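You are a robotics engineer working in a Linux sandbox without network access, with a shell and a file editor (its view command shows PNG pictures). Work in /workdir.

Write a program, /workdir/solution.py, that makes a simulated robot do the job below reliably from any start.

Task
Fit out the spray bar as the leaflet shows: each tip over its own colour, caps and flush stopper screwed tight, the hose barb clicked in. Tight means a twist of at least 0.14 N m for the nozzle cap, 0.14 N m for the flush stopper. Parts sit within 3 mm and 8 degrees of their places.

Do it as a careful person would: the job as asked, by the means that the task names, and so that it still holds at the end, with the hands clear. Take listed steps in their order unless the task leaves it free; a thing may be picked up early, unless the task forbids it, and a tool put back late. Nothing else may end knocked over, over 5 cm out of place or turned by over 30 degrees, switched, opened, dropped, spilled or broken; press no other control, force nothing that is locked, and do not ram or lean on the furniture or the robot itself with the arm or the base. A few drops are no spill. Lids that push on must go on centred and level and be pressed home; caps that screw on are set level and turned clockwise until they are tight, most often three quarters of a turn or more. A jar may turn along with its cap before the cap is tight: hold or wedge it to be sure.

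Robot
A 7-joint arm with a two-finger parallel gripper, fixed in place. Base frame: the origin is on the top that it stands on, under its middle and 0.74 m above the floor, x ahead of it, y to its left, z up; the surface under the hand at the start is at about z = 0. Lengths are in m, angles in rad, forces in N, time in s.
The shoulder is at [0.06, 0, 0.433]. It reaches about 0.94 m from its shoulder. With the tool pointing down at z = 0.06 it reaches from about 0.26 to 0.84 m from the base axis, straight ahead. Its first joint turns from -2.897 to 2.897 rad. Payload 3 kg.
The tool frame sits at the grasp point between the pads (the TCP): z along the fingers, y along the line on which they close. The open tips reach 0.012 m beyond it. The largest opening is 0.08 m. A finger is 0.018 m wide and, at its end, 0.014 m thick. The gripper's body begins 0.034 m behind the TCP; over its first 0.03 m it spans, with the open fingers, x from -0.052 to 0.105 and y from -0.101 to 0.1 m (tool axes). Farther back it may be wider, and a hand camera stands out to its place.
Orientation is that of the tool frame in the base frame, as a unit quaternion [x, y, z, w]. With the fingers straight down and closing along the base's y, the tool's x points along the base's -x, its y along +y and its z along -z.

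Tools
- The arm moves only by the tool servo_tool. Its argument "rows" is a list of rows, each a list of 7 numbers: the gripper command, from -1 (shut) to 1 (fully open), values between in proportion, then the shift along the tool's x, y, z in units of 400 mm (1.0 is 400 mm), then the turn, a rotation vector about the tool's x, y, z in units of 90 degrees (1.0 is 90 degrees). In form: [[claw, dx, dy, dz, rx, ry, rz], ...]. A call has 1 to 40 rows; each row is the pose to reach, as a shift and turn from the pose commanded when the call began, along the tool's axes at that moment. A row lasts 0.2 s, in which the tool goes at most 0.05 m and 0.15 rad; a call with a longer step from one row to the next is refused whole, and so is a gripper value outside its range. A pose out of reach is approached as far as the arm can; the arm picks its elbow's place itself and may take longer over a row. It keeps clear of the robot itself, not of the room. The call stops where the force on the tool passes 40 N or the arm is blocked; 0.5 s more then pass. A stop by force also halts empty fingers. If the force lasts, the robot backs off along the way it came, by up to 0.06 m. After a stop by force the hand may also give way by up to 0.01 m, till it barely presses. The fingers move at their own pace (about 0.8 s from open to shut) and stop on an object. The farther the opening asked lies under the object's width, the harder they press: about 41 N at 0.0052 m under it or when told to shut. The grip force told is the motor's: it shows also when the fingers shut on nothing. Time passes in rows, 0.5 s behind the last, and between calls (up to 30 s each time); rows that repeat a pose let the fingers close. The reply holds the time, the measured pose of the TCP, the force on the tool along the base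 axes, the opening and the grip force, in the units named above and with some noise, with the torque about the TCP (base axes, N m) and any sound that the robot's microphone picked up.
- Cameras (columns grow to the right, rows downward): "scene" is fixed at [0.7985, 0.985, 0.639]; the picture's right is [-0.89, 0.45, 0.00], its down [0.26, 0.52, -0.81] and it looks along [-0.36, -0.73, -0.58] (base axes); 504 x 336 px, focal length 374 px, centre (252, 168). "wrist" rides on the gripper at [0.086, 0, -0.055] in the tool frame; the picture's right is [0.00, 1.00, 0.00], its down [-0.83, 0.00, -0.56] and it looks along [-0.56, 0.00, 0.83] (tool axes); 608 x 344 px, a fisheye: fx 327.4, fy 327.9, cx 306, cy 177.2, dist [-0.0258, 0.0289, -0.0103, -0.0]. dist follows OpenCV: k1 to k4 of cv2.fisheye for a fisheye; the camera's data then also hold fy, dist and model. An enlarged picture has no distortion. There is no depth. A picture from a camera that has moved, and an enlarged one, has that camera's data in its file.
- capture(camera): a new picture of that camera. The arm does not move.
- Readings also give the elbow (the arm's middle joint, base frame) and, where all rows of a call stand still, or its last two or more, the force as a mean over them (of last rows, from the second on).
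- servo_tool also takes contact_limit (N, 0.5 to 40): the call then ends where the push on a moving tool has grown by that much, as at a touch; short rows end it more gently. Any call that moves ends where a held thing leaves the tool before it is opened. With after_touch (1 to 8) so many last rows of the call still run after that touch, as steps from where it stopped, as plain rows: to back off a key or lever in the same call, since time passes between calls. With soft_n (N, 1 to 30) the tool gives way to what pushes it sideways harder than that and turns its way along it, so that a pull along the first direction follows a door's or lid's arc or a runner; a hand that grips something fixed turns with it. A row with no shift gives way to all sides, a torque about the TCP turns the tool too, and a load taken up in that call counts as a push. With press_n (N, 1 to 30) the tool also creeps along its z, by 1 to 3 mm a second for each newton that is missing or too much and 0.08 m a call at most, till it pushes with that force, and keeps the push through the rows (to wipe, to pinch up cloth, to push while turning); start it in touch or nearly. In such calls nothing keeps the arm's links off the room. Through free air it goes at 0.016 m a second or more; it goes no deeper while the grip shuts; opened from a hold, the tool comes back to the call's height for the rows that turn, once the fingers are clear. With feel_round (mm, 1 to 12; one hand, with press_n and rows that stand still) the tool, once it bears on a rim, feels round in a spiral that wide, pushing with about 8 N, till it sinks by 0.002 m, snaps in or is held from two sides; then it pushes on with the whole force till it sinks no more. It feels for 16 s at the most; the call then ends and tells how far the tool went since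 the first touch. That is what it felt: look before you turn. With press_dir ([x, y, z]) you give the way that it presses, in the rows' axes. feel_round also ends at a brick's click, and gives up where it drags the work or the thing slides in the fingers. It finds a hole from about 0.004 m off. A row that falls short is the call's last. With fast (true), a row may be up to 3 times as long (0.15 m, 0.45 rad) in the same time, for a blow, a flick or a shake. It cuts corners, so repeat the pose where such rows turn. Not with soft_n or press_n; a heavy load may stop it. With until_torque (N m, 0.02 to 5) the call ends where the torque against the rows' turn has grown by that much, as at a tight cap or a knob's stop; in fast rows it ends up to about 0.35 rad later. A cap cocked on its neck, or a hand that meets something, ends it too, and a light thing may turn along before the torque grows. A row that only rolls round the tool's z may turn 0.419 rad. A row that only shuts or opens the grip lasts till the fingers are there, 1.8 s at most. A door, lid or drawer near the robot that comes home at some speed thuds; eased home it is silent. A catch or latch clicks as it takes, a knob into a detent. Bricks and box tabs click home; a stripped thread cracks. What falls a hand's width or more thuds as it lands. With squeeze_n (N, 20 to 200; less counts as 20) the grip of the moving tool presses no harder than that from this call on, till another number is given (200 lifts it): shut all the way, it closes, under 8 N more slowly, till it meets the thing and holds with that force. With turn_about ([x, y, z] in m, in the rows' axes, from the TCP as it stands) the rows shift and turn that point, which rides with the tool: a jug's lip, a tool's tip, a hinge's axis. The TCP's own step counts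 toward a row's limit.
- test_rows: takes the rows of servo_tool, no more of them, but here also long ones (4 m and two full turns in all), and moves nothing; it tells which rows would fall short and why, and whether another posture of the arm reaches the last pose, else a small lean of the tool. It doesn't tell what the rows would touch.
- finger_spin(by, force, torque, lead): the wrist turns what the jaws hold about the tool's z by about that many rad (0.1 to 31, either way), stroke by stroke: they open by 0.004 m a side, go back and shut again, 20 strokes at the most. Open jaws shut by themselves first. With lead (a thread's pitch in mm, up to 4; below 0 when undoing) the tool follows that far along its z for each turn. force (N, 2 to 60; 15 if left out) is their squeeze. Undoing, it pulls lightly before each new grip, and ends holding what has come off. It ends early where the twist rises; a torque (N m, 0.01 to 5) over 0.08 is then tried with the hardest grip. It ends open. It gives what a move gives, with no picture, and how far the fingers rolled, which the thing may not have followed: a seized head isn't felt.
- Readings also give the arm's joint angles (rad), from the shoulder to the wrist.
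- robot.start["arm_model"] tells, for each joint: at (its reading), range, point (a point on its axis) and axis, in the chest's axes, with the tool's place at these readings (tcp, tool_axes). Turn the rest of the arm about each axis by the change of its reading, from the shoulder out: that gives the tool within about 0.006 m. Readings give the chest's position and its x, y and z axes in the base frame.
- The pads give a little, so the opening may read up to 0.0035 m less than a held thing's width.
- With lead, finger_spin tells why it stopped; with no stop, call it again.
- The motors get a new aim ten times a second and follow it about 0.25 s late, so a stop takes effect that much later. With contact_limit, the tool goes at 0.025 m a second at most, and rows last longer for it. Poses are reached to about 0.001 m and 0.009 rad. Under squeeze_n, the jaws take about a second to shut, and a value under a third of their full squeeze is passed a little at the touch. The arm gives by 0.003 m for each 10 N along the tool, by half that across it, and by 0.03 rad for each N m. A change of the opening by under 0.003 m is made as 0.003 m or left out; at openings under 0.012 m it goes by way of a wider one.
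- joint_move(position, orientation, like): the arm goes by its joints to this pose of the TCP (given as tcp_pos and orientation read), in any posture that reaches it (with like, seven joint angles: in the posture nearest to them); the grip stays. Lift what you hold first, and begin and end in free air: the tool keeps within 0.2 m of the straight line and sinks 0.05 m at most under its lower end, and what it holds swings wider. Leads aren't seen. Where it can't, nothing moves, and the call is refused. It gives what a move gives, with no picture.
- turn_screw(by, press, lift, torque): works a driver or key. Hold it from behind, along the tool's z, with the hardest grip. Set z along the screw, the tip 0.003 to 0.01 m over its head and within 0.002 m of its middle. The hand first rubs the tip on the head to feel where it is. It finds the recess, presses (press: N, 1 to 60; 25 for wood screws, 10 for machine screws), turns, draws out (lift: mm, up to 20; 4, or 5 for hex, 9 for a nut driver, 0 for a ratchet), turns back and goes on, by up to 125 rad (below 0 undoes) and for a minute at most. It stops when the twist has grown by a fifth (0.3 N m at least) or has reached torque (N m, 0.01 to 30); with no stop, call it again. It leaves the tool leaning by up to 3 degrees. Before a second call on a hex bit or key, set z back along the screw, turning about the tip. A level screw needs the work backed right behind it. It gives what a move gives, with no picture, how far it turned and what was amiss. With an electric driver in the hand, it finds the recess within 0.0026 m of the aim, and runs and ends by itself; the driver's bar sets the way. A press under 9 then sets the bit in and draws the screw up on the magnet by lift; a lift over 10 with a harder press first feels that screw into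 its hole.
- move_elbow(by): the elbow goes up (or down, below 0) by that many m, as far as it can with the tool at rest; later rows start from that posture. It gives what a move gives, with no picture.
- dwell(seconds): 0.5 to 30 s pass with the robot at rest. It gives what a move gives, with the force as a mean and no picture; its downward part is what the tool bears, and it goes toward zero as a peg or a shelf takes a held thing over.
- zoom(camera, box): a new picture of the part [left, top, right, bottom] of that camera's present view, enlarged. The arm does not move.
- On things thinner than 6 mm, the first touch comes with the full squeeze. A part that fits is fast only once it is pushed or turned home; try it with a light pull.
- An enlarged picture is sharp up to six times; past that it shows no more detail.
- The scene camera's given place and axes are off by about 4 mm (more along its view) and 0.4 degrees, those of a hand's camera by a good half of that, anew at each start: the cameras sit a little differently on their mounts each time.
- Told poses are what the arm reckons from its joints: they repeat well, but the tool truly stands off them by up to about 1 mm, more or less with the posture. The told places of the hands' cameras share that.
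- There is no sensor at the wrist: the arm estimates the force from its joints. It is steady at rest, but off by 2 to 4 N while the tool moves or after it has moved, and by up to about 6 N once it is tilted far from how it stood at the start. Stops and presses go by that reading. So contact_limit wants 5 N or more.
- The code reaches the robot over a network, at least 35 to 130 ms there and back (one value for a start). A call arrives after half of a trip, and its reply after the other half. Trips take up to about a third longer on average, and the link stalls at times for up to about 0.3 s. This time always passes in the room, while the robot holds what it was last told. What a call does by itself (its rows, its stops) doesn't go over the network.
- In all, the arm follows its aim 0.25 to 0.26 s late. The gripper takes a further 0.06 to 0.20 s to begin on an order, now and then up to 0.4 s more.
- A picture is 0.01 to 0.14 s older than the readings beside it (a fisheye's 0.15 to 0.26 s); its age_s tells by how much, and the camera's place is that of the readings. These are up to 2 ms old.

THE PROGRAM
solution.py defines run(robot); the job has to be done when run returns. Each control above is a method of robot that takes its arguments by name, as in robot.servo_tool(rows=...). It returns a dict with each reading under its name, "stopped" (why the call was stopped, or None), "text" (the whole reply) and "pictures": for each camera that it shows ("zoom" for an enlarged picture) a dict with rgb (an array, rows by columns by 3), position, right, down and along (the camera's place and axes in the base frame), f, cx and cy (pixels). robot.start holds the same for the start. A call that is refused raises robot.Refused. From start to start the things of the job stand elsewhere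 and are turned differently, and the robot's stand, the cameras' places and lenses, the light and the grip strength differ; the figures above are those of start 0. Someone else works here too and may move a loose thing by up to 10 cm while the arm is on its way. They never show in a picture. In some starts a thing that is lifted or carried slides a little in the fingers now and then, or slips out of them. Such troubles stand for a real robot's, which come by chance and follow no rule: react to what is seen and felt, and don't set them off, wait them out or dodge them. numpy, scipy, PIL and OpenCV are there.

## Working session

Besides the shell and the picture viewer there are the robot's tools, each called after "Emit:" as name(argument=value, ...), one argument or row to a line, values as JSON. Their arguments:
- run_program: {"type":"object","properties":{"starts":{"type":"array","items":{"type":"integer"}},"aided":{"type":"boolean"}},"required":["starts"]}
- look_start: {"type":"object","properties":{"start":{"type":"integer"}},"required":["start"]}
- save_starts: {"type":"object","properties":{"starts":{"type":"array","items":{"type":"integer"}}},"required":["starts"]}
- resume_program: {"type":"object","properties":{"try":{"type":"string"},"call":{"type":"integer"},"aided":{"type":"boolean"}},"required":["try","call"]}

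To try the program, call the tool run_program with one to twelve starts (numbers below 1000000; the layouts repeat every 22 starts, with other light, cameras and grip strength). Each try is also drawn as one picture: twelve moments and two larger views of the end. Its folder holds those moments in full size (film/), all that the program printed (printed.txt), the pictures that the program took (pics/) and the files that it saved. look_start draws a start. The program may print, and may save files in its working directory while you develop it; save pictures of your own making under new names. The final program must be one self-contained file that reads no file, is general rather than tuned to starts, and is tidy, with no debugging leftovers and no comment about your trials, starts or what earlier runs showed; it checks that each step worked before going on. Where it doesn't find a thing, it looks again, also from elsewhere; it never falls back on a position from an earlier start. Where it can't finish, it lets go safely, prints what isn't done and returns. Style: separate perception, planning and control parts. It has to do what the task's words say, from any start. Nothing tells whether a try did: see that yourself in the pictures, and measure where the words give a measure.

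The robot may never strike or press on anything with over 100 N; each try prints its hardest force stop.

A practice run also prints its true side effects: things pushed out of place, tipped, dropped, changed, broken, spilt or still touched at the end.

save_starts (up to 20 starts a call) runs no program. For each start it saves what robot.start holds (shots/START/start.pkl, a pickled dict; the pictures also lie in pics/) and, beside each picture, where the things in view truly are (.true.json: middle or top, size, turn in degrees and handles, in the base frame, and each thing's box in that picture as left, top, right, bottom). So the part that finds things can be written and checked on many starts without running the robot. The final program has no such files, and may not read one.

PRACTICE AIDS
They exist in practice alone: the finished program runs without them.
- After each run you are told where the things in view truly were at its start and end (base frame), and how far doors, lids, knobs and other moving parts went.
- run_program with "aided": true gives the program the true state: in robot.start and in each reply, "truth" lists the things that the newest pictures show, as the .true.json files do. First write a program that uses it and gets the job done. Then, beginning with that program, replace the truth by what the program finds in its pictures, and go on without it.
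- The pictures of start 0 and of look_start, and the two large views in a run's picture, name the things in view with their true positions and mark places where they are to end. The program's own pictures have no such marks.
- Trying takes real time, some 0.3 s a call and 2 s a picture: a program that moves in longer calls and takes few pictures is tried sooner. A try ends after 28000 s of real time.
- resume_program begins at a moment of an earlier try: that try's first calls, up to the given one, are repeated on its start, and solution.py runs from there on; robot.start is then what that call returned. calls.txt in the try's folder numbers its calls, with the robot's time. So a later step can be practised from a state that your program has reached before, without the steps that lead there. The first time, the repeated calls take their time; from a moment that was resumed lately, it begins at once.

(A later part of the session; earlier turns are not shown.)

View /tmp/m.png

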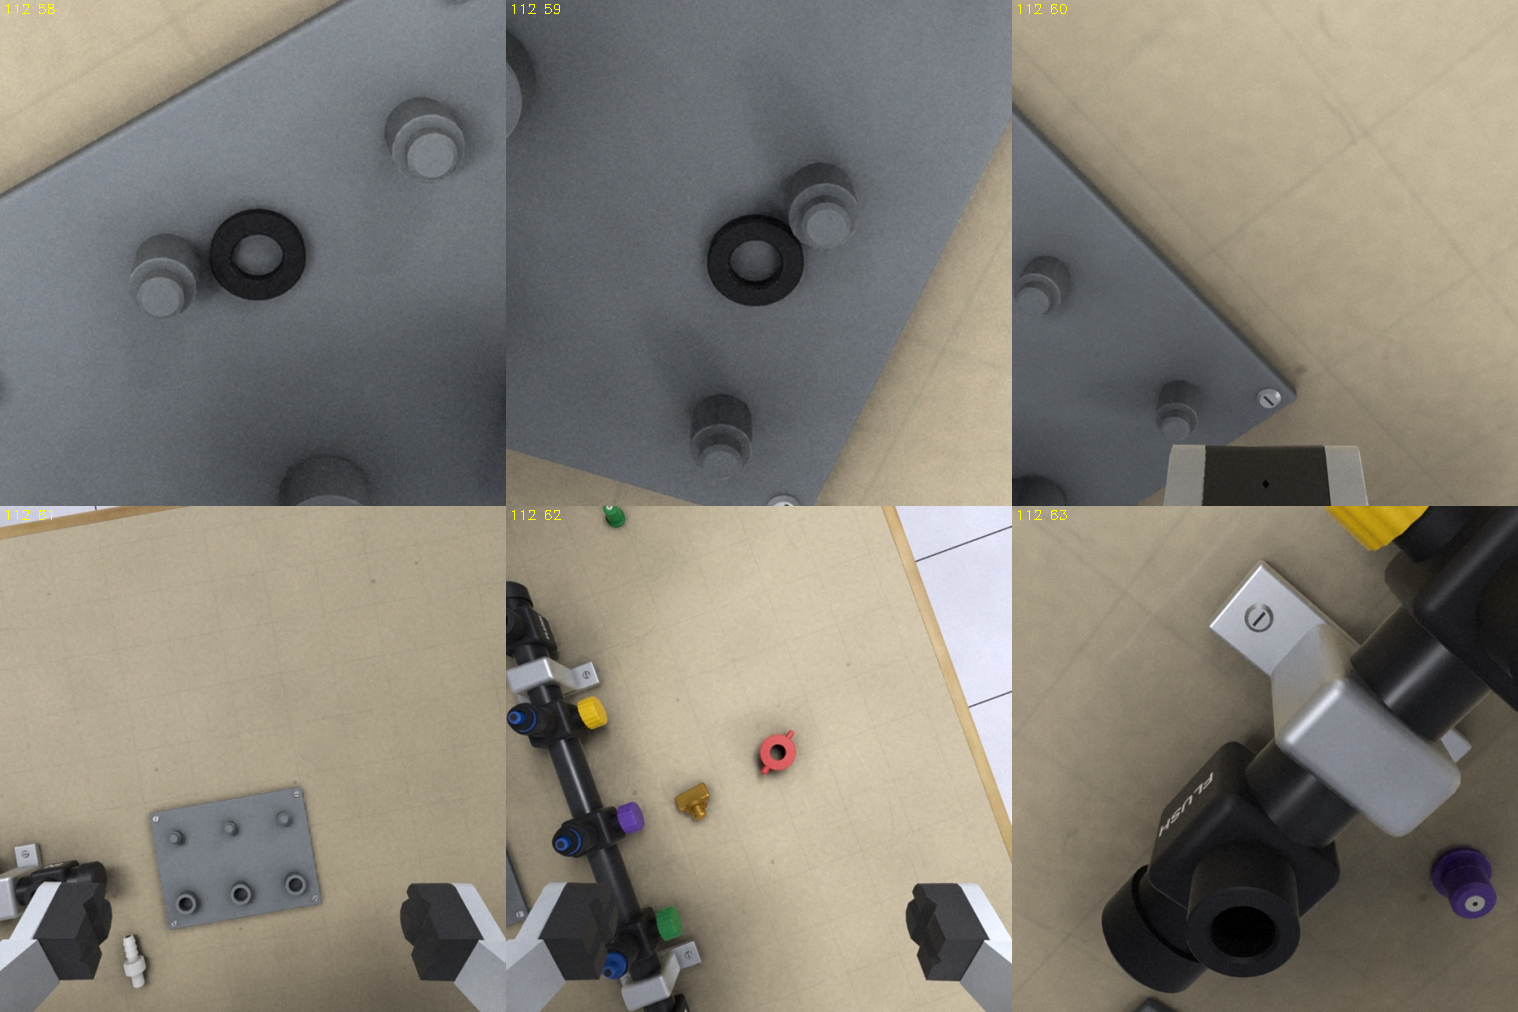

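```bash
cd /workdir && ls && wc -l src/*.py
```

```text
exp
pics
runs
shots
solution.py
src
start0
tools
   107 src/a_head.py
   247 src/b_shapes.py
   269 src/c_see.py
   390 src/d_find.py
    91 src/e_kin.py
   420 src/f_plan.py
   264 src/g_arm.py
   304 src/h_job.py
    65 src/kin.py
  2157 total
```

```bash
cd /workdir && cat src/h_job.py
```

```text
# Where a part is tried when it doesn't go in at once: ahead and sideways of the hand.
NUDGES = [np.zeros(3), *(radius * MM * flat(np.radians(angle)) for radius, angles in
                         ((1.1, (0, 180, 90, 270)), (2.1, (0, 180, 45, 225, 135, 315, 90, 270))) for angle in angles)]


def if_any(ways):
    """The ways as they are, or None if there are none."""
    first = next(ways, None)
    return first and itertools.chain([first], ways)


class Fitter:
    """Does the leaflet's steps, and checks each of them."""

    def __init__(self, robot):
        self.scout = Scout(robot)
        self.arm, self.site = self.scout.arm, self.scout.site
        self.set_on = None                       # a part that stands on its port, but isn't home yet

    def steps_left(self):
        tips = [TIPS[self.site.bar.paints[port]] for port in NOZZLES]
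        steps = [step for kinds in ([STRAINER] * 3, [SEAL] * 3, tips, [CAP] * 3) for step in zip(kinds, NOZZLES)]
        return [(kind, port) for kind, port in steps + [(BARB, INLET), (STOPPER, FLUSH)]
                if all(thing.kind is not kind for thing in self.site.on(port))]

    def work(self):
        tries = collections.Counter()
        while steps := self.steps_left():
            kind, port = steps[0]
            tries[kind, port] += 1
            if tries[kind, port] > 12:
                raise DeadEnd(f"the {kind.name} doesn't go onto the {port.name}")
            try:
                self.do(kind, port)
            except Setback as setback:
                print(f"{kind.name}, {port.name}: {setback}")

    def do(self, kind, port):
        self.empty_hand(self.site.seat(kind, port))
        thing = self.set_on = self.confirm(self.set_on or self.bring(kind, port), port)
        if kind is BARB:
            thing = self.press_home(thing, port)
        elif kind.winged:
            thing = self.screw_down(thing, port)
        self.site.fitted.append(thing)
        self.set_on = None

    def bring(self, kind, port):
        """Fetches a part and sets it on its port. One that lies awkwardly is first brought into the open."""
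        seat = self.site.seat(kind, port)
        for _ in range(4):
            thing = self.scout.find(kind)
            planner = self.scout.planner(thing)
            if grasps := if_any(planner.transfers(thing, seat)):
                self.pick(thing, grasps)
                return self.put(seat, port)
            if grasps := if_any(planner.grasps(thing, lifting_poses(thing))):
                self.pick(thing, grasps)
                self.lay_down(seat)
            else:
                self.drag(thing, planner.drags(thing))
        raise Setback("it can't be taken so that it fits")

    def pick(self, thing, grasps):
        grasp = self.scout.go(grasps)
        view, others = self.scout.snap(thing.middle, 0.04), self.site.around(thing)
        now = thing
        if visible_share(view, thing, others) > 0.4:
            now = fit([view], thing, (1 * MM, 1 * MM, 0.2 * MM, 0.01, 0.01, 0.03), others=others, reach=2 * MM)
            if now.match < 0.4 or np.linalg.norm(now.middle - thing.middle) > 3 * MM:
                raise Setback("it isn't where it was")
        poses = [pose.shifted(now.middle - thing.middle) for pose in grasp.poses]
        sink = 2.5 * MM if thing.kind is SEAL and not thing.perched else 0
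        if self.arm.feel_along(poses[:-1] + [poses[-1].shifted(-sink * UP)]) > sink + 2.5 * MM:
            self.site.misses.append(poses[-1])
            self.leave(poses)
            raise Setback("the fingers met something")
        self.arm.grip(20 if thing.kind is SEAL else 200)
        if self.arm.gap < MM or not -4.5 * MM < self.arm.gap - grasp.note < 2 * MM:
            self.site.misses.append(poses[-1])
            self.arm.open(grasp.gap)
            self.leave(poses)
            raise Setback("the fingers missed it")
        self.site.forget(thing)
        tool = self.arm.pose
        self.arm.load = squared(in_hand(now, tool.shifted(tool.R[:, 1] * tool.local(poses[-1].p)[1])))
        self.leave(poses)
        self.look_in_hand()

    def drag(self, thing, ways):
        """Presses on a part that the fingers can't get round, and draws it into the open."""
        way = self.scout.go(ways)
        over, end, start, touch = way.poses
        self.site.misses.append(touch)
        if self.arm.feel_along(way.poses[:3], 0.003) < 3 * MM:
            self.arm.feel_along([start, touch.shifted(-4 * MM * UP)], force=5)
            self.arm.move(self.arm.pose.shifted(-2.2 * MM * UP))
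            self.arm.move(self.arm.aim.shifted(end.p - start.p), 2 * MM, contact_limit=18)
            self.site.forget(thing)
            self.site.note(Thing(thing.kind, thing.pose.shifted(end.p - start.p)))
        self.arm.move(end)
        self.arm.move(over)

    def leave(self, poses):
        """Goes back out along the poses, from the stretch that the hand has got to."""
        here = self.arm.pose.p
        detours = [np.linalg.norm(a.p - here) + np.linalg.norm(b.p - here) - a.gap_to(b)[0] for a, b in zip(poses, poses[1:])]
        for pose in poses[np.argmin(detours)::-1]:
            if self.arm.move(pose):
                self.arm.move(pose)

    def look_in_hand(self):
        load = self.arm.load
        if not self.arm.holding:
            raise Setback("it slipped out of the fingers")
        self.arm.load = fit_in_hand(self.scout.snap(self.arm.pose.apply(load.middle), 1.5 * load.kind.size + 4 * MM), load)

    def put(self, seat, port):
        """Sets the held part on the port and lets go. Returns it as it should now sit."""
        arm, kind = self.arm, self.arm.load.kind
        way = self.scout.go(self.scout.planner().placings(arm.load, arm.gap, seat))
        for nudge in NUDGES:
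            self.look_in_hand()
            way = next(self.scout.planner().placings(arm.load, arm.gap, way.note, step=360), None)
            if way is None:
                raise Setback("it has shifted in the fingers")
            side = way.poses[0].R[:, 1]
            hover, goal = (pose.shifted(nudge[0] * np.cross(side, UP) + nudge[1] * side) for pose in way.poses)
            beyond = 0.5 * MM + (kind.heights[1] - kind.heights[2]) * MM
            arm.feel_along([hover, goal.shifted(-beyond * UP)], self.clearance(kind, port) + beyond, 15 if kind is BARB else 9)
            if arm.holding and arm.pose.apply(arm.load.pose.p)[2] < self.site.bar.level + kind.heights[0] * MM:
                self.release(way.gap, hover)
                return Thing(kind, Pose(seat.p, way.note.R))
            arm.move(hover)
        raise Setback("it doesn't go in")

    def clearance(self, kind, port):
        """How far over its seat a part is still clear of the port and of what is on it."""
        tops = [thing.pose.apply(thing.kind.points)[:, 2].max() for thing in self.site.on(port)]
        return max([self.site.bar.mouth(port)[2], *tops]) - self.site.seat(kind, port).p[2] + 3 * MM

    def release(self, gap, hover):
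        self.arm.open(gap)
        self.arm.move(hover, 0.01)

    def lay_down(self, seat):
        """Lays the held part on bare table, if it can be so that it is easy to take to the seat from there."""
        load = self.arm.load
        places = free_places(self.site, self.scout.surveys, self.arm.pose.p)[:30:3]
        way = self.scout.go(self.scout.planner().stagings(load, self.arm.gap, places, seat))
        if not self.arm.holding:
            raise Setback("it slipped out of the fingers")
        self.arm.feel_along([way.poses[0], way.poses[-1].shifted(-0.5 * MM * UP)])
        self.release(way.gap, way.poses[0])
        self.site.note(Thing(load.kind, way.note))

    def empty_hand(self, seat):
        """After a setback: lays down what is still held, or looks for what has slipped out."""
        if self.arm.holding:
            self.lay_down(seat)
        elif self.arm.load:
            self.arm.load = None
            self.scout.scan(self.arm.pose.p)

    def confirm(self, thing, port):
        """The part as it sits on its port. If it doesn't, it counts as loose again, and so does what came out with it."""
        self.set_on = thing
        if seated := self.check_seal(thing, port) if thing.kind is SEAL else self.check_seat(thing):
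            return seated
        self.set_on = None
        if find_bore(self.scout.snap(thing.middle, 0.035), self.site.bar, port, MM) is not None:
            self.site.fitted = [other for other in self.site.fitted if other not in self.site.on(port)]
        self.scout.scan(thing.middle)
        self.site.note(thing)
        raise Setback("it doesn't sit right")

    def look_again(self, thing, views):
        with self.site.also(thing):
            views.append(self.scout.look_at(thing.middle, 0.16, 40, 0.035, views))

    def check_seat(self, thing):
        """The part as it is seen to sit where it should, or None. In doubt, it is looked at from other sides."""
        views = [self.scout.snap(thing.middle, 0.035)]
        while not (seated := sits_right(views[-1], thing, self.site)) and len(views) < 4:
            self.look_again(thing, views)
        return seated

    def check_seal(self, seal, port):
        """The seal if it is seen to lie flat, patted down if need be; None if it isn't there."""
        views, states = [self.scout.snap(seal.middle, 0.035)], []
        while len(states) < 8:
            states.append(seal_state(views[-1], seal, self.site, port))
            if states[-1] == "flat":
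                return seal
            if states[-2:] == ["missing"] * 2 or states[-3:] == [None] * 3:
                return None
            if states[-1] == "askew":
                self.pat_down(seal)
            self.look_again(seal, views)
        raise DeadEnd(f"the seal hangs askew on the {port.name}")

    def pat_down(self, seal):
        """Presses a seal that hangs askew down round the strainer's stem."""
        with self.site.also(seal):
            way = self.scout.go(self.scout.planner().pats(seal))
        self.site.misses.append(way.poses[-1])
        self.arm.feel_along([way.poses[0], way.poses[-1].shifted(-4 * MM * UP)], 0.014, 11)
        self.release(28 * MM, way.poses[0])

    def take_from_above(self, thing):
        """Lowers the upright, open hand round a part on its port. Returns the way that it came."""
        height, opening = UPRIGHT_HOLDS[thing.kind]
        yaws = heading(thing.pose.R[:, 0]) + np.radians(np.arange(0, 360, 180 if thing.kind.winged else 30))
        poses = [Pose(thing.pose.p + height * MM * UP, tool_axes(yaw)) for yaw in yaws]
        with self.site.also(thing):
            way = self.scout.go(self.scout.planner().sift([Way([pose.shifted(0.045 * UP), pose], opening * MM, 0) for pose in poses]))
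        if self.arm.feel_along(way.poses) > 2 * MM:
            self.leave(way.poses)
            raise Setback("the fingers met something")
        return way

    def screw_down(self, thing, port):
        """Turns a cap or the stopper clockwise, half a turn at a time, till it is tight."""
        way = self.take_from_above(thing)
        home = self.site.seat(thing.kind, port, home=True)
        pose, turned, tight = way.poses[-1], 0.0, False
        while not tight and turned < 9 * np.pi:
            while self.arm.posture[6] > -0.9:
                self.arm.servo([[0, 0, 0, 0, 0, -angle] for angle in np.linspace(0, np.pi, 10)[1:]])
                pose = pose.turned(np.pi * UP)
            self.arm.move(pose)
            self.arm.grip()
            angle, tight = self.twist(press=turned == 0)
            turned += angle
            self.arm.open(way.gap)
            sunk = min(thing.pose.p[2] - home.p[2], PITCH * turned / (2 * np.pi))
            pose = Pose(way.poses[-1].p - sunk * UP, pose.turned(-angle * UP).R)
        self.arm.move(pose.shifted(0.045 * UP))
        self.set_on = Thing(thing.kind, Pose(thing.pose.p - sunk * UP, turn(-turned * UP) @ thing.pose.R))
        screwed = Thing(thing.kind, Pose(home.p, self.set_on.pose.R))
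        seen = tight and self.check_seat(screwed)
        if not seen and not (tight and self.set_on.pose.p[2] - home.p[2] < 0.5 * MM):
            raise Setback("it doesn't screw down")
        return seen or screwed

    def twist(self, press):
        """Turns what the fingers hold by half a turn. Returns the angle turned and whether it has come tight.

        It is tight when the torque ends a turn, and ends the next one again at once.
        """
        turned, last_stop = 0.0, None
        while turned < np.pi - 0.05 or last_stop is not None:
            before, rest = self.arm.pose.R, np.pi - turned if last_stop is None else 0.6
            angles = np.linspace(0, rest, int(rest / (0.2 if last_stop is None else 0.05)) + 2)[1:]
            stopped = self.arm.servo([[0, 0, angle / (2 * np.pi) * PITCH, 0, 0, angle] for angle in angles], until_torque=0.35,
                                     **({"press_n": 5} if press else {}))
            turned += (-rotvec_of(self.arm.pose.R @ before.T)[2] + 1) % (2 * np.pi) - 1
            if stopped and "torque" not in stopped:
                break
            if stopped and last_stop is not None and turned - last_stop < 0.25:
                return last_stop, True
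            last_stop = turned if stopped else None
        return turned, False

    def press_home(self, thing, port):
        """Pushes the barb straight down till it clicks and withstands a light pull."""
        way = self.take_from_above(thing)
        self.arm.grip()
        for force in (30, 34, 38):
            self.arm.move(way.poses[-1].shifted(-0.02 * UP), 0.8 * MM, contact_limit=force)
            clicked = self.arm.heard
            self.arm.move(way.poses[-1].shifted(-MM * UP), 2 * MM)
            if fast := clicked or self.arm.move(way.poses[-1].shifted(6 * MM * UP), 0.7 * MM, contact_limit=8):
                break
        self.release(way.gap, way.poses[0])
        home = Thing(BARB, self.site.seat(BARB, port, home=True))
        if not (fast and (self.check_seat(home) or clicked)):
            raise Setback("it doesn't click home")
        return home

    def stand_clear(self):
        """Lets go of what is still held, on the table or on whatever lies under the hand, and lifts the hand."""
        if self.arm.holding:
            with contextlib.suppress(Setback):
                self.lay_down(self.site.seat(self.arm.load.kind, NOZZLES[1]))
        if self.arm.holding:
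            self.arm.feel_along([self.arm.pose, self.arm.pose.shifted(-self.arm.pose.p[2] * UP)])
            self.arm.open(self.arm.gap + 8 * MM)
        self.arm.move(self.arm.pose.shifted(max(0.17 - self.arm.pose.p[2], 0) * UP), contact_limit=15)


def run(robot):
    fitter, undone = Fitter(robot), "all steps"
    try:
        fitter.scout.explore()
        undone = None
        fitter.work()
    except (Setback, DeadEnd, robot.Refused) as trouble:
        print(f"Giving up: {trouble}")
    fitter.stand_clear()
    undone = undone or ", ".join(f"{kind.name} ({port.name})" for kind, port in fitter.steps_left())
    print(f"Not done: {undone}" if undone else "The spray bar is fitted out.")
```

```bash
cd /workdir && cat src/g_arm.py src/e_kin.py
```

```text
# ---------------------------------------------------------------------------- control

class Setback(Exception):
    """A step went wrong, but another look and another try may mend it."""


class DeadEnd(Exception):
    """The job can't go on."""


class Arm:
    """Moves the arm and the fingers, and keeps the newest reading."""

    SHORT = "the arm fell short"

    def __init__(self, robot):
        self.robot, self.reading = robot, robot.start
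        self.kinematics = Kinematics(robot.start)
        self.claw = 1.0
        self.load = None                         # the part that was taken, in the tool's frame
        self.offsets = np.zeros(7)               # how far the joints truly stand off their readings
        self._aim = tool_pose(robot.start)

    @property
    def error(self):
        return self.kinematics.errors([self.posture], self.offsets)[0]

    @property
    def pose(self):
        return self.error @ tool_pose(self.reading)

    @property
    def aim(self):
        """The pose last commanded, from which rows are reckoned."""
        return self.error @ self._aim

    @property
    def posture(self):
        return np.array(self.reading["joint angles"])

    @property
    def gap(self):
        return self.reading["finger_gap"]

    @property
    def holding(self):
        return self.load is not None and self.gap > MM

    @property
    def heard(self):
        return "heard:" in self.reading["text"]

    def _take(self, reading, aim):
        self.reading = reading
        distance, angle = aim.gap_to(tool_pose(reading))
        self._aim = aim if distance < 1.4 * MM and angle < 0.016 and not reading["stopped"] else tool_pose(reading)
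        return reading["stopped"] or (self.SHORT if distance > 8 * MM or angle > 0.06 else None)

    def _rows(self, steps):
        return [[self.claw, *row] for row in (np.asarray(steps, float) / np.repeat([0.4, np.pi / 2], 3)).tolist()]

    def _steps(self, poses):
        back = self.aim.inverse()
        return [[*step.p, *rotvec_of(step.R)] for step in (back @ pose for pose in poses)]

    def servo(self, steps, **options):
        """Runs rows of a shift (m) and a turn (rad) in the tool's axes; tells why they stopped short, if they did."""
        aim = self._aim @ Pose(np.array(steps[-1][:3], float), turn(steps[-1][3:]))
        return self._take(self.robot.servo_tool(rows=self._rows(steps), **options), aim)

    def follow(self, poses, **options):
        for first in range(0, len(poses), 40):
            if stopped := self.servo(self._steps(poses[first:first + 40]), **options):
                return stopped
        return None

    def can_follow(self, poses):
        return not poses or "fall short" not in self.robot.test_rows(rows=self._rows(self._steps(poses)))["text"]

    def move(self, goal, pace=0.012, **options):
        """Goes straight to the pose, by pace metres in a row."""
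        return self.follow(line(self.aim, goal, pace), **options)

    def feel_along(self, poses, slow=0.008, force=7):
        """Goes through the poses, the last slow metres creeping, and stops at a touch. Tells how far short it stayed."""
        goal, way = poses[-1], poses[-1].p - poses[-2].p
        near = goal.shifted(-min(slow, np.linalg.norm(way)) * unit(way))
        stops = [self.aim, *poses[:-1], near]
        path = [pose for a, b in zip(stops, stops[1:]) for pose in line(a, b, 5 * MM) + [b]]
        stopped = self.follow(path + [near, *line(near, goal, 1.5 * MM)], contact_limit=force)
        return goal.gap_to(self.pose)[0] if stopped else 0.0

    def open(self, gap):
        claw, self.load = float(np.clip(gap / 0.04 - 1, -0.99, 1)), None
        if abs(claw - self.claw) > 0.03 or self.claw == -1:
            self.claw = claw
            self.servo([np.zeros(6)])

    def grip(self, squeeze=200):
        self.claw = -1.0
        self.servo([np.zeros(6)], squeeze_n=squeeze)

    def swing(self, posture):
        """Goes to the posture along the straight line of the joints."""
        p, R = (x[0] for x in self.kinematics.forward(posture)[:2])
        try:
            return self._take(self.robot.joint_move(position=p.tolist(), orientation=Rotation.from_matrix(R).as_quat().tolist(),
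                                                    like=posture.tolist()), Pose(p, R))
        except self.robot.Refused:
            postures = np.linspace(self.posture, posture, int(np.abs(posture - self.posture).sum() / 0.035) + 2)[1:]
            poses = [Pose(p, R) for p, R in zip(*self.kinematics.forward(postures)[:2])]
            return next(filter(None, (self.follow(poses[k:k + 20]) for k in range(0, len(poses), 20))), None)


class Scout:
    """Takes the hand about the room, takes pictures, and keeps the site up to date."""

    def __init__(self, robot):
        self.robot, self.arm, self.eye, self.site = robot, Arm(robot), Eye(robot.start), Site()
        self.surveys = []

    def planner(self, without=None):
        return Planner(self.arm.kinematics, room_of(self.site, without), self.arm.posture, self.site.misses)

    def go(self, ways):
        """Takes the hand to the beginning of the first of the ways that it can get to, and returns that way."""
        load = self.arm.load
        for way in itertools.islice(ways, 6):
            route = self.planner().route(way.posture, self.arm.gap if load else way.gap, load)
            if route is None:
                continue
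            if not load:
                self.arm.open(way.gap)
            stopped = next(filter(None, map(self.arm.swing, route)), None)
            if not stopped and self.arm.can_follow(way.poses[1:]):
                return way
            if stopped not in (None, Arm.SHORT):
                raise Setback(f"stopped on the way: {stopped}")
        raise Setback("no free way leads there")

    def picture(self, box):
        time.sleep(0.3)
        return View(self.robot.zoom(camera="wrist", box=box)["pictures"]["zoom"], self.arm.pose, self.arm.gap, self.eye)

    def snap(self, target, half):
        return self.picture(self.eye.box(self.arm.pose, target, half))

    def look_at(self, target, distance, tilt, half, unlike=(), **options):
        """A view of what lies within half of the target, from another side than the views in unlike."""
        rays = [target - view.camera.p for view in unlike]
        gap = 0.08 if half > 0.1 or options.get("aside") else self.arm.gap
        self.go(self.planner().viewpoints(self.eye, target, distance, tilt, gap, rays, **options))
        return self.snap(target, half)

    def explore(self):
        """Finds the bar, the leaflet and the parts, and learns where the camera truly sits."""
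        self.arm.move(self.arm.pose.shifted(max(0.42 - self.arm.pose.p[2], 0) * UP), 0.03)
        overviews = self.find_bar()
        self.surveys = [self.survey(along, -0.02, 0.46) for along in (0, 0.28, -0.26)]
        self.site.leaflet = find_leaflet(overviews + self.surveys, self.site.bar) or self.site.leaflet
        self.gauge_ports(overviews + self.surveys)
        self.read_knobs()
        self.site.racks = {rack: pose for rack in RACKS if (pose := find_rack(self.surveys, self.site.bar, rack))}
        for view in self.surveys:
            self.site.take_in(view)

    def find_bar(self):
        views, (width, height) = [], self.eye.frame.tolist()
        for azimuth in np.radians((0, 50, -50, 100, -100)):
            R = tool_axes(azimuth + np.pi, -angle_between(self.eye.told.axis, UP))
            self.go(self.planner().sift([Way([Pose(0.45 * flat(azimuth) + 0.62 * UP - R @ self.eye.told.p, R)], 0.01, 0)]))
            views += [self.picture([left, 0, left + height, height]) for left in (0, width - height)]
            self.eye.learn_table(views)
            bar = find_bar(views)
            leaflet = bar and find_leaflet(views, bar)
            if leaflet:
                break
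        if bar is None:
            raise DeadEnd("the spray bar can't be found")
        self.site.bar, self.site.leaflet = bar, leaflet
        return views

    def survey(self, along, across, distance, unlike=()):
        """A wide view from above of a place in the bar's frame."""
        return self.look_at(self.site.bar.pose.apply([along, across, 0]), distance, 15 * bool(unlike), distance, unlike, leeway=15)

    def gauge_ports(self, wide_views):
        """Calibrates on the pads, and on the empty bores seen from all sides, at several distances and all over the picture."""
        site, views, sightings = self.site, [], []
        plan = zip(itertools.cycle((NOZZLES[1], NOZZLES[0], FLUSH, NOZZLES[1], NOZZLES[2], INLET)), itertools.cycle((0.22, 0.17, 0.15, 0.15, 0.24)),
                   itertools.cycle(((0, (0,)), (20, (0,)), (-20, (0,)), (15, (90, -90)))))
        for port, distance, (aside, rolls) in itertools.islice(plan, 24):
            earlier = views[-2:] + [s.view for s in sightings if s.port is port]
            try:
                views.append(self.look_at(site.bar.mouth(port), distance, 30, 0.03, earlier, aside=aside, rolls=rolls, leeway=10))
            except Setback:
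                continue
            place = find_bore(views[-1], site.bar, port, 15 * MM if len(sightings) < 3 else 5 * MM)
            if place is None:
                continue
            sightings.append(Sighting(port, views[-1], self.arm.posture, place))
            marks = [mark for view in wide_views for mark in find_pads(view)] if len(sightings) > 6 else []
            self.eye.mount, offsets, site.bar, misfit = calibrate(self.eye, self.arm.kinematics, site.bar, sightings, marks)
            if len(sightings) > 5 and misfit.max() > MM:
                del sightings[misfit.argmax()]
            elif len(sightings) >= 16:
                break
        if len(sightings) < 7:
            raise DeadEnd("the bar's ports can't be made out")
        self.eye.mount, self.arm.offsets, site.bar, _ = calibrate(self.eye, self.arm.kinematics, site.bar, sightings, marks)

    def read_knobs(self):
        bar = self.site.bar
        for port in NOZZLES:
            knob = bar.pose.apply(KNOB + [port.along * MM, 0, 0])
            bar.paints[port] = read_knob(self.surveys, bar, port) or read_knob([self.look_at(knob, 0.2, 10, 0.04)], bar, port)
            if bar.paints[port] is None:
                raise DeadEnd(f"the colour of the {port.name} can't be told")

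    def scan(self, place):
        self.site.take_in(self.look_at(place * [1, 1, 0], 0.36, 0, 0.36, leeway=15))

    def find(self, kind):
        """A loose part of the kind, seen closely from two sides. Looks further and further afield for it."""
        refuted = []
        stations = ((along, across) for across in (0.14, -0.13, 0.01, 0.3) for along in (0, 0.22, -0.22, 0.44, -0.44))
        for _ in range(40):
            guesses = [thing for thing in self.site.loose
                       if thing.kind is kind and sum(np.linalg.norm(thing.middle - place) < 0.012 for place in refuted) < 2]
            if guesses:
                guess = max(guesses, key=lambda thing: thing.match)
                if thing := self.examine(guess):
                    return thing
                refuted.append(guess.middle)
                self.scan(guess.middle)
            elif station := next(stations, None):
                with contextlib.suppress(Setback):
                    self.site.take_in(self.survey(*station, 0.34))
            else:
                break
        raise DeadEnd(f"no {kind.name} can be found")

    def examine(self, guess):
        """The part that lies about where the guess does, or None."""
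        site, kind, views, thing = self.site, guess.kind, [], guess
        site.forget(guess)
        while len(views) < 2 or (len(views) < 3 and thing.match < 0.7):
            views.append(self.look_at(thing.middle, 0.17, 25, 0.06, views))
            place = thing.middle * [1, 1, 0] + np.clip(thing.floor, site.bar.level, None) * UP
            thing = identify(views, kind, place, site.fixtures, 0.02 if len(views) == 1 else 0.012)
            if thing is None or thing.match < 0.4:
                return None
        for view in views:
            site.take_in(view)
        if thing.match < 0.58:
            return None
        drop = min(thing.floor - site.floors(thing), key=abs)
        if abs(drop) < 2.4 * MM:
            settled = Thing(kind, thing.pose.shifted(-drop * UP))
            thing = Thing(kind, fit(views, settled, (MM, MM, 0.03 * MM, 0.003, 0.003, 0.05), others=site.fixtures, reach=1.5 * MM).pose, thing.match)
        site.loose = [other for other in site.loose if np.linalg.norm(other.middle - thing.middle) > kind.size] + [thing]
        return thing


# ---------------------------------------------------------------------------- planning

def stacked(poses):
    return np.array([pose.p for pose in poses]), np.array([pose.R for pose in poses])


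class Kinematics:
    """Forward and inverse kinematics, for many postures at once."""

    def __init__(self, start):
        model = start["arm_model"]
        chest = Pose(np.array(start["chest position"]), np.array(start["chest axes"]).T)
        self.at = np.array(model["at"])
        self.low, self.high = np.array(model["range"]).T
        self.points = chest.apply(model["point"])
        self.axes = unit(np.array(model["axis"]) @ chest.R.T)
        self.tool = Pose(chest.apply(model["tcp"]), Rotation.from_quat(start["orientation"]).as_matrix())
        self.skew = np.array([np.cross(np.eye(3), a) for a in self.axes])

    def forward(self, q):
        """Tool places, tool axes, and a point on and the way of each joint's axis."""
        q = np.atleast_2d(q) - self.at
        n = len(q)
        R, t = np.tile(np.eye(3), (n, 1, 1)), np.zeros((n, 3))
        points, axes = np.empty((n, 7, 3)), np.empty((n, 7, 3))
        for j, K in enumerate(self.skew):
            points[:, j], axes[:, j] = R @ self.points[j] + t, R @ self.axes[j]
            a = q[:, j, None, None]
            R = R @ (np.eye(3) + np.sin(a) * K + (1 - np.cos(a)) * (K @ K))
            t = points[:, j] - R @ self.points[j]
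        return R @ self.tool.p + t, R @ self.tool.R, points, axes

    def inverse(self, poses, seed=None, free=lambda q: True):
        """Postures for the poses, near the seed or with the elbow as high as is free, and which of them hold."""
        p, R = stacked(poses)
        if seed is not None:
            return self._solve(p, R, np.broadcast_to(seed, (len(p), 7)))
        q, ok = np.zeros((len(p), 7)), np.zeros(len(p), bool)
        for swivel in (0, 0.8, -0.8):
            left = np.flatnonzero(~ok)
            if len(left):
                q[left], ok[left] = self._solve(p[left], R[left], self._upright(p[left], R[left]) + swivel * np.array([-0.7, 0, 1, 0, -0.5, 0, 0]))
                ok[left] &= free(q[left])
        return q, ok

    def errors(self, postures, offsets):
        """For each posture, the motion from the told pose of the tool to its true one, given the joints' errors."""
        told, true = (map(Pose, *self.forward(np.add(postures, extra))[:2]) for extra in (0, offsets))
        return [b @ a.inverse() for a, b in zip(told, true)]

    def strain(self, q):
        """How near the postures come to the joints' stops, or to a sideways elbow."""
        slack = np.minimum(q - self.low, self.high - q)
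        return np.sum(np.maximum(0, 1 - slack / 0.3) ** 2, axis=-1) + 0.3 * q[..., 2] ** 2

    def _solve(self, p, R, q):
        low, high = self.low + 0.06, self.high - 0.06
        q = np.clip(q, low, high)
        rest = q.copy()
        for step in range(60):
            tp, tR, points, axes = self.forward(q)
            error = np.hstack([p - tp, 0.3 * rotvec_of(R @ tR.transpose(0, 2, 1))])
            size = np.linalg.norm(error, axis=1)
            if step == 59 or (step > 8 and size.max() < 1e-4):
                break
            J = np.concatenate([np.cross(axes, tp[:, None] - points), 0.3 * axes], 2).transpose(0, 2, 1)
            error *= np.minimum(1, 0.1 / np.maximum(size, 1e-9))[:, None]
            pull = np.zeros_like(q)
            if step < 40:
                pull[:, 2] = 0.3 * (rest[:, 2] - q[:, 2])
                pull += 0.5 * (np.clip(q, low + 0.15, high - 0.15) - q)
            free = np.ones_like(q)
            for _ in range(2):
                Jf = J * free[:, None]
                gain = Jf.transpose(0, 2, 1) @ np.linalg.inv(Jf @ Jf.transpose(0, 2, 1) + 1e-4 * np.eye(6))
                move = pull * free + (gain @ (error[..., None] - Jf @ pull[..., None]))[..., 0]
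                free = free * ~(((q <= low) & (move < 0)) | ((q >= high) & (move > 0)))
            q = np.clip(q + np.clip(move, -0.4, 0.4), low, high)
        return q, size < 5e-4

    def _upright(self, p, R):
        wrist = p - 0.207 * R[:, :, 2] - self.points[0]
        swing = np.arctan2(wrist[:, 1], wrist[:, 0])
        out = np.clip((np.hypot(wrist[:, 0], wrist[:, 1]) - 0.25) / 0.5, 0, 1)
        yaw = np.arctan2(-R[:, 1, 0], -R[:, 0, 0])
        middle = (self.low[6] + self.high[6]) / 2
        zero = np.zeros(len(p))
        return np.stack([swing, 1.3 * out - 0.2, zero, 2.85 - 1.9 * out, zero, 0.4 + 0.6 * out,
                         middle + wrap(swing - yaw - middle)], 1)
```

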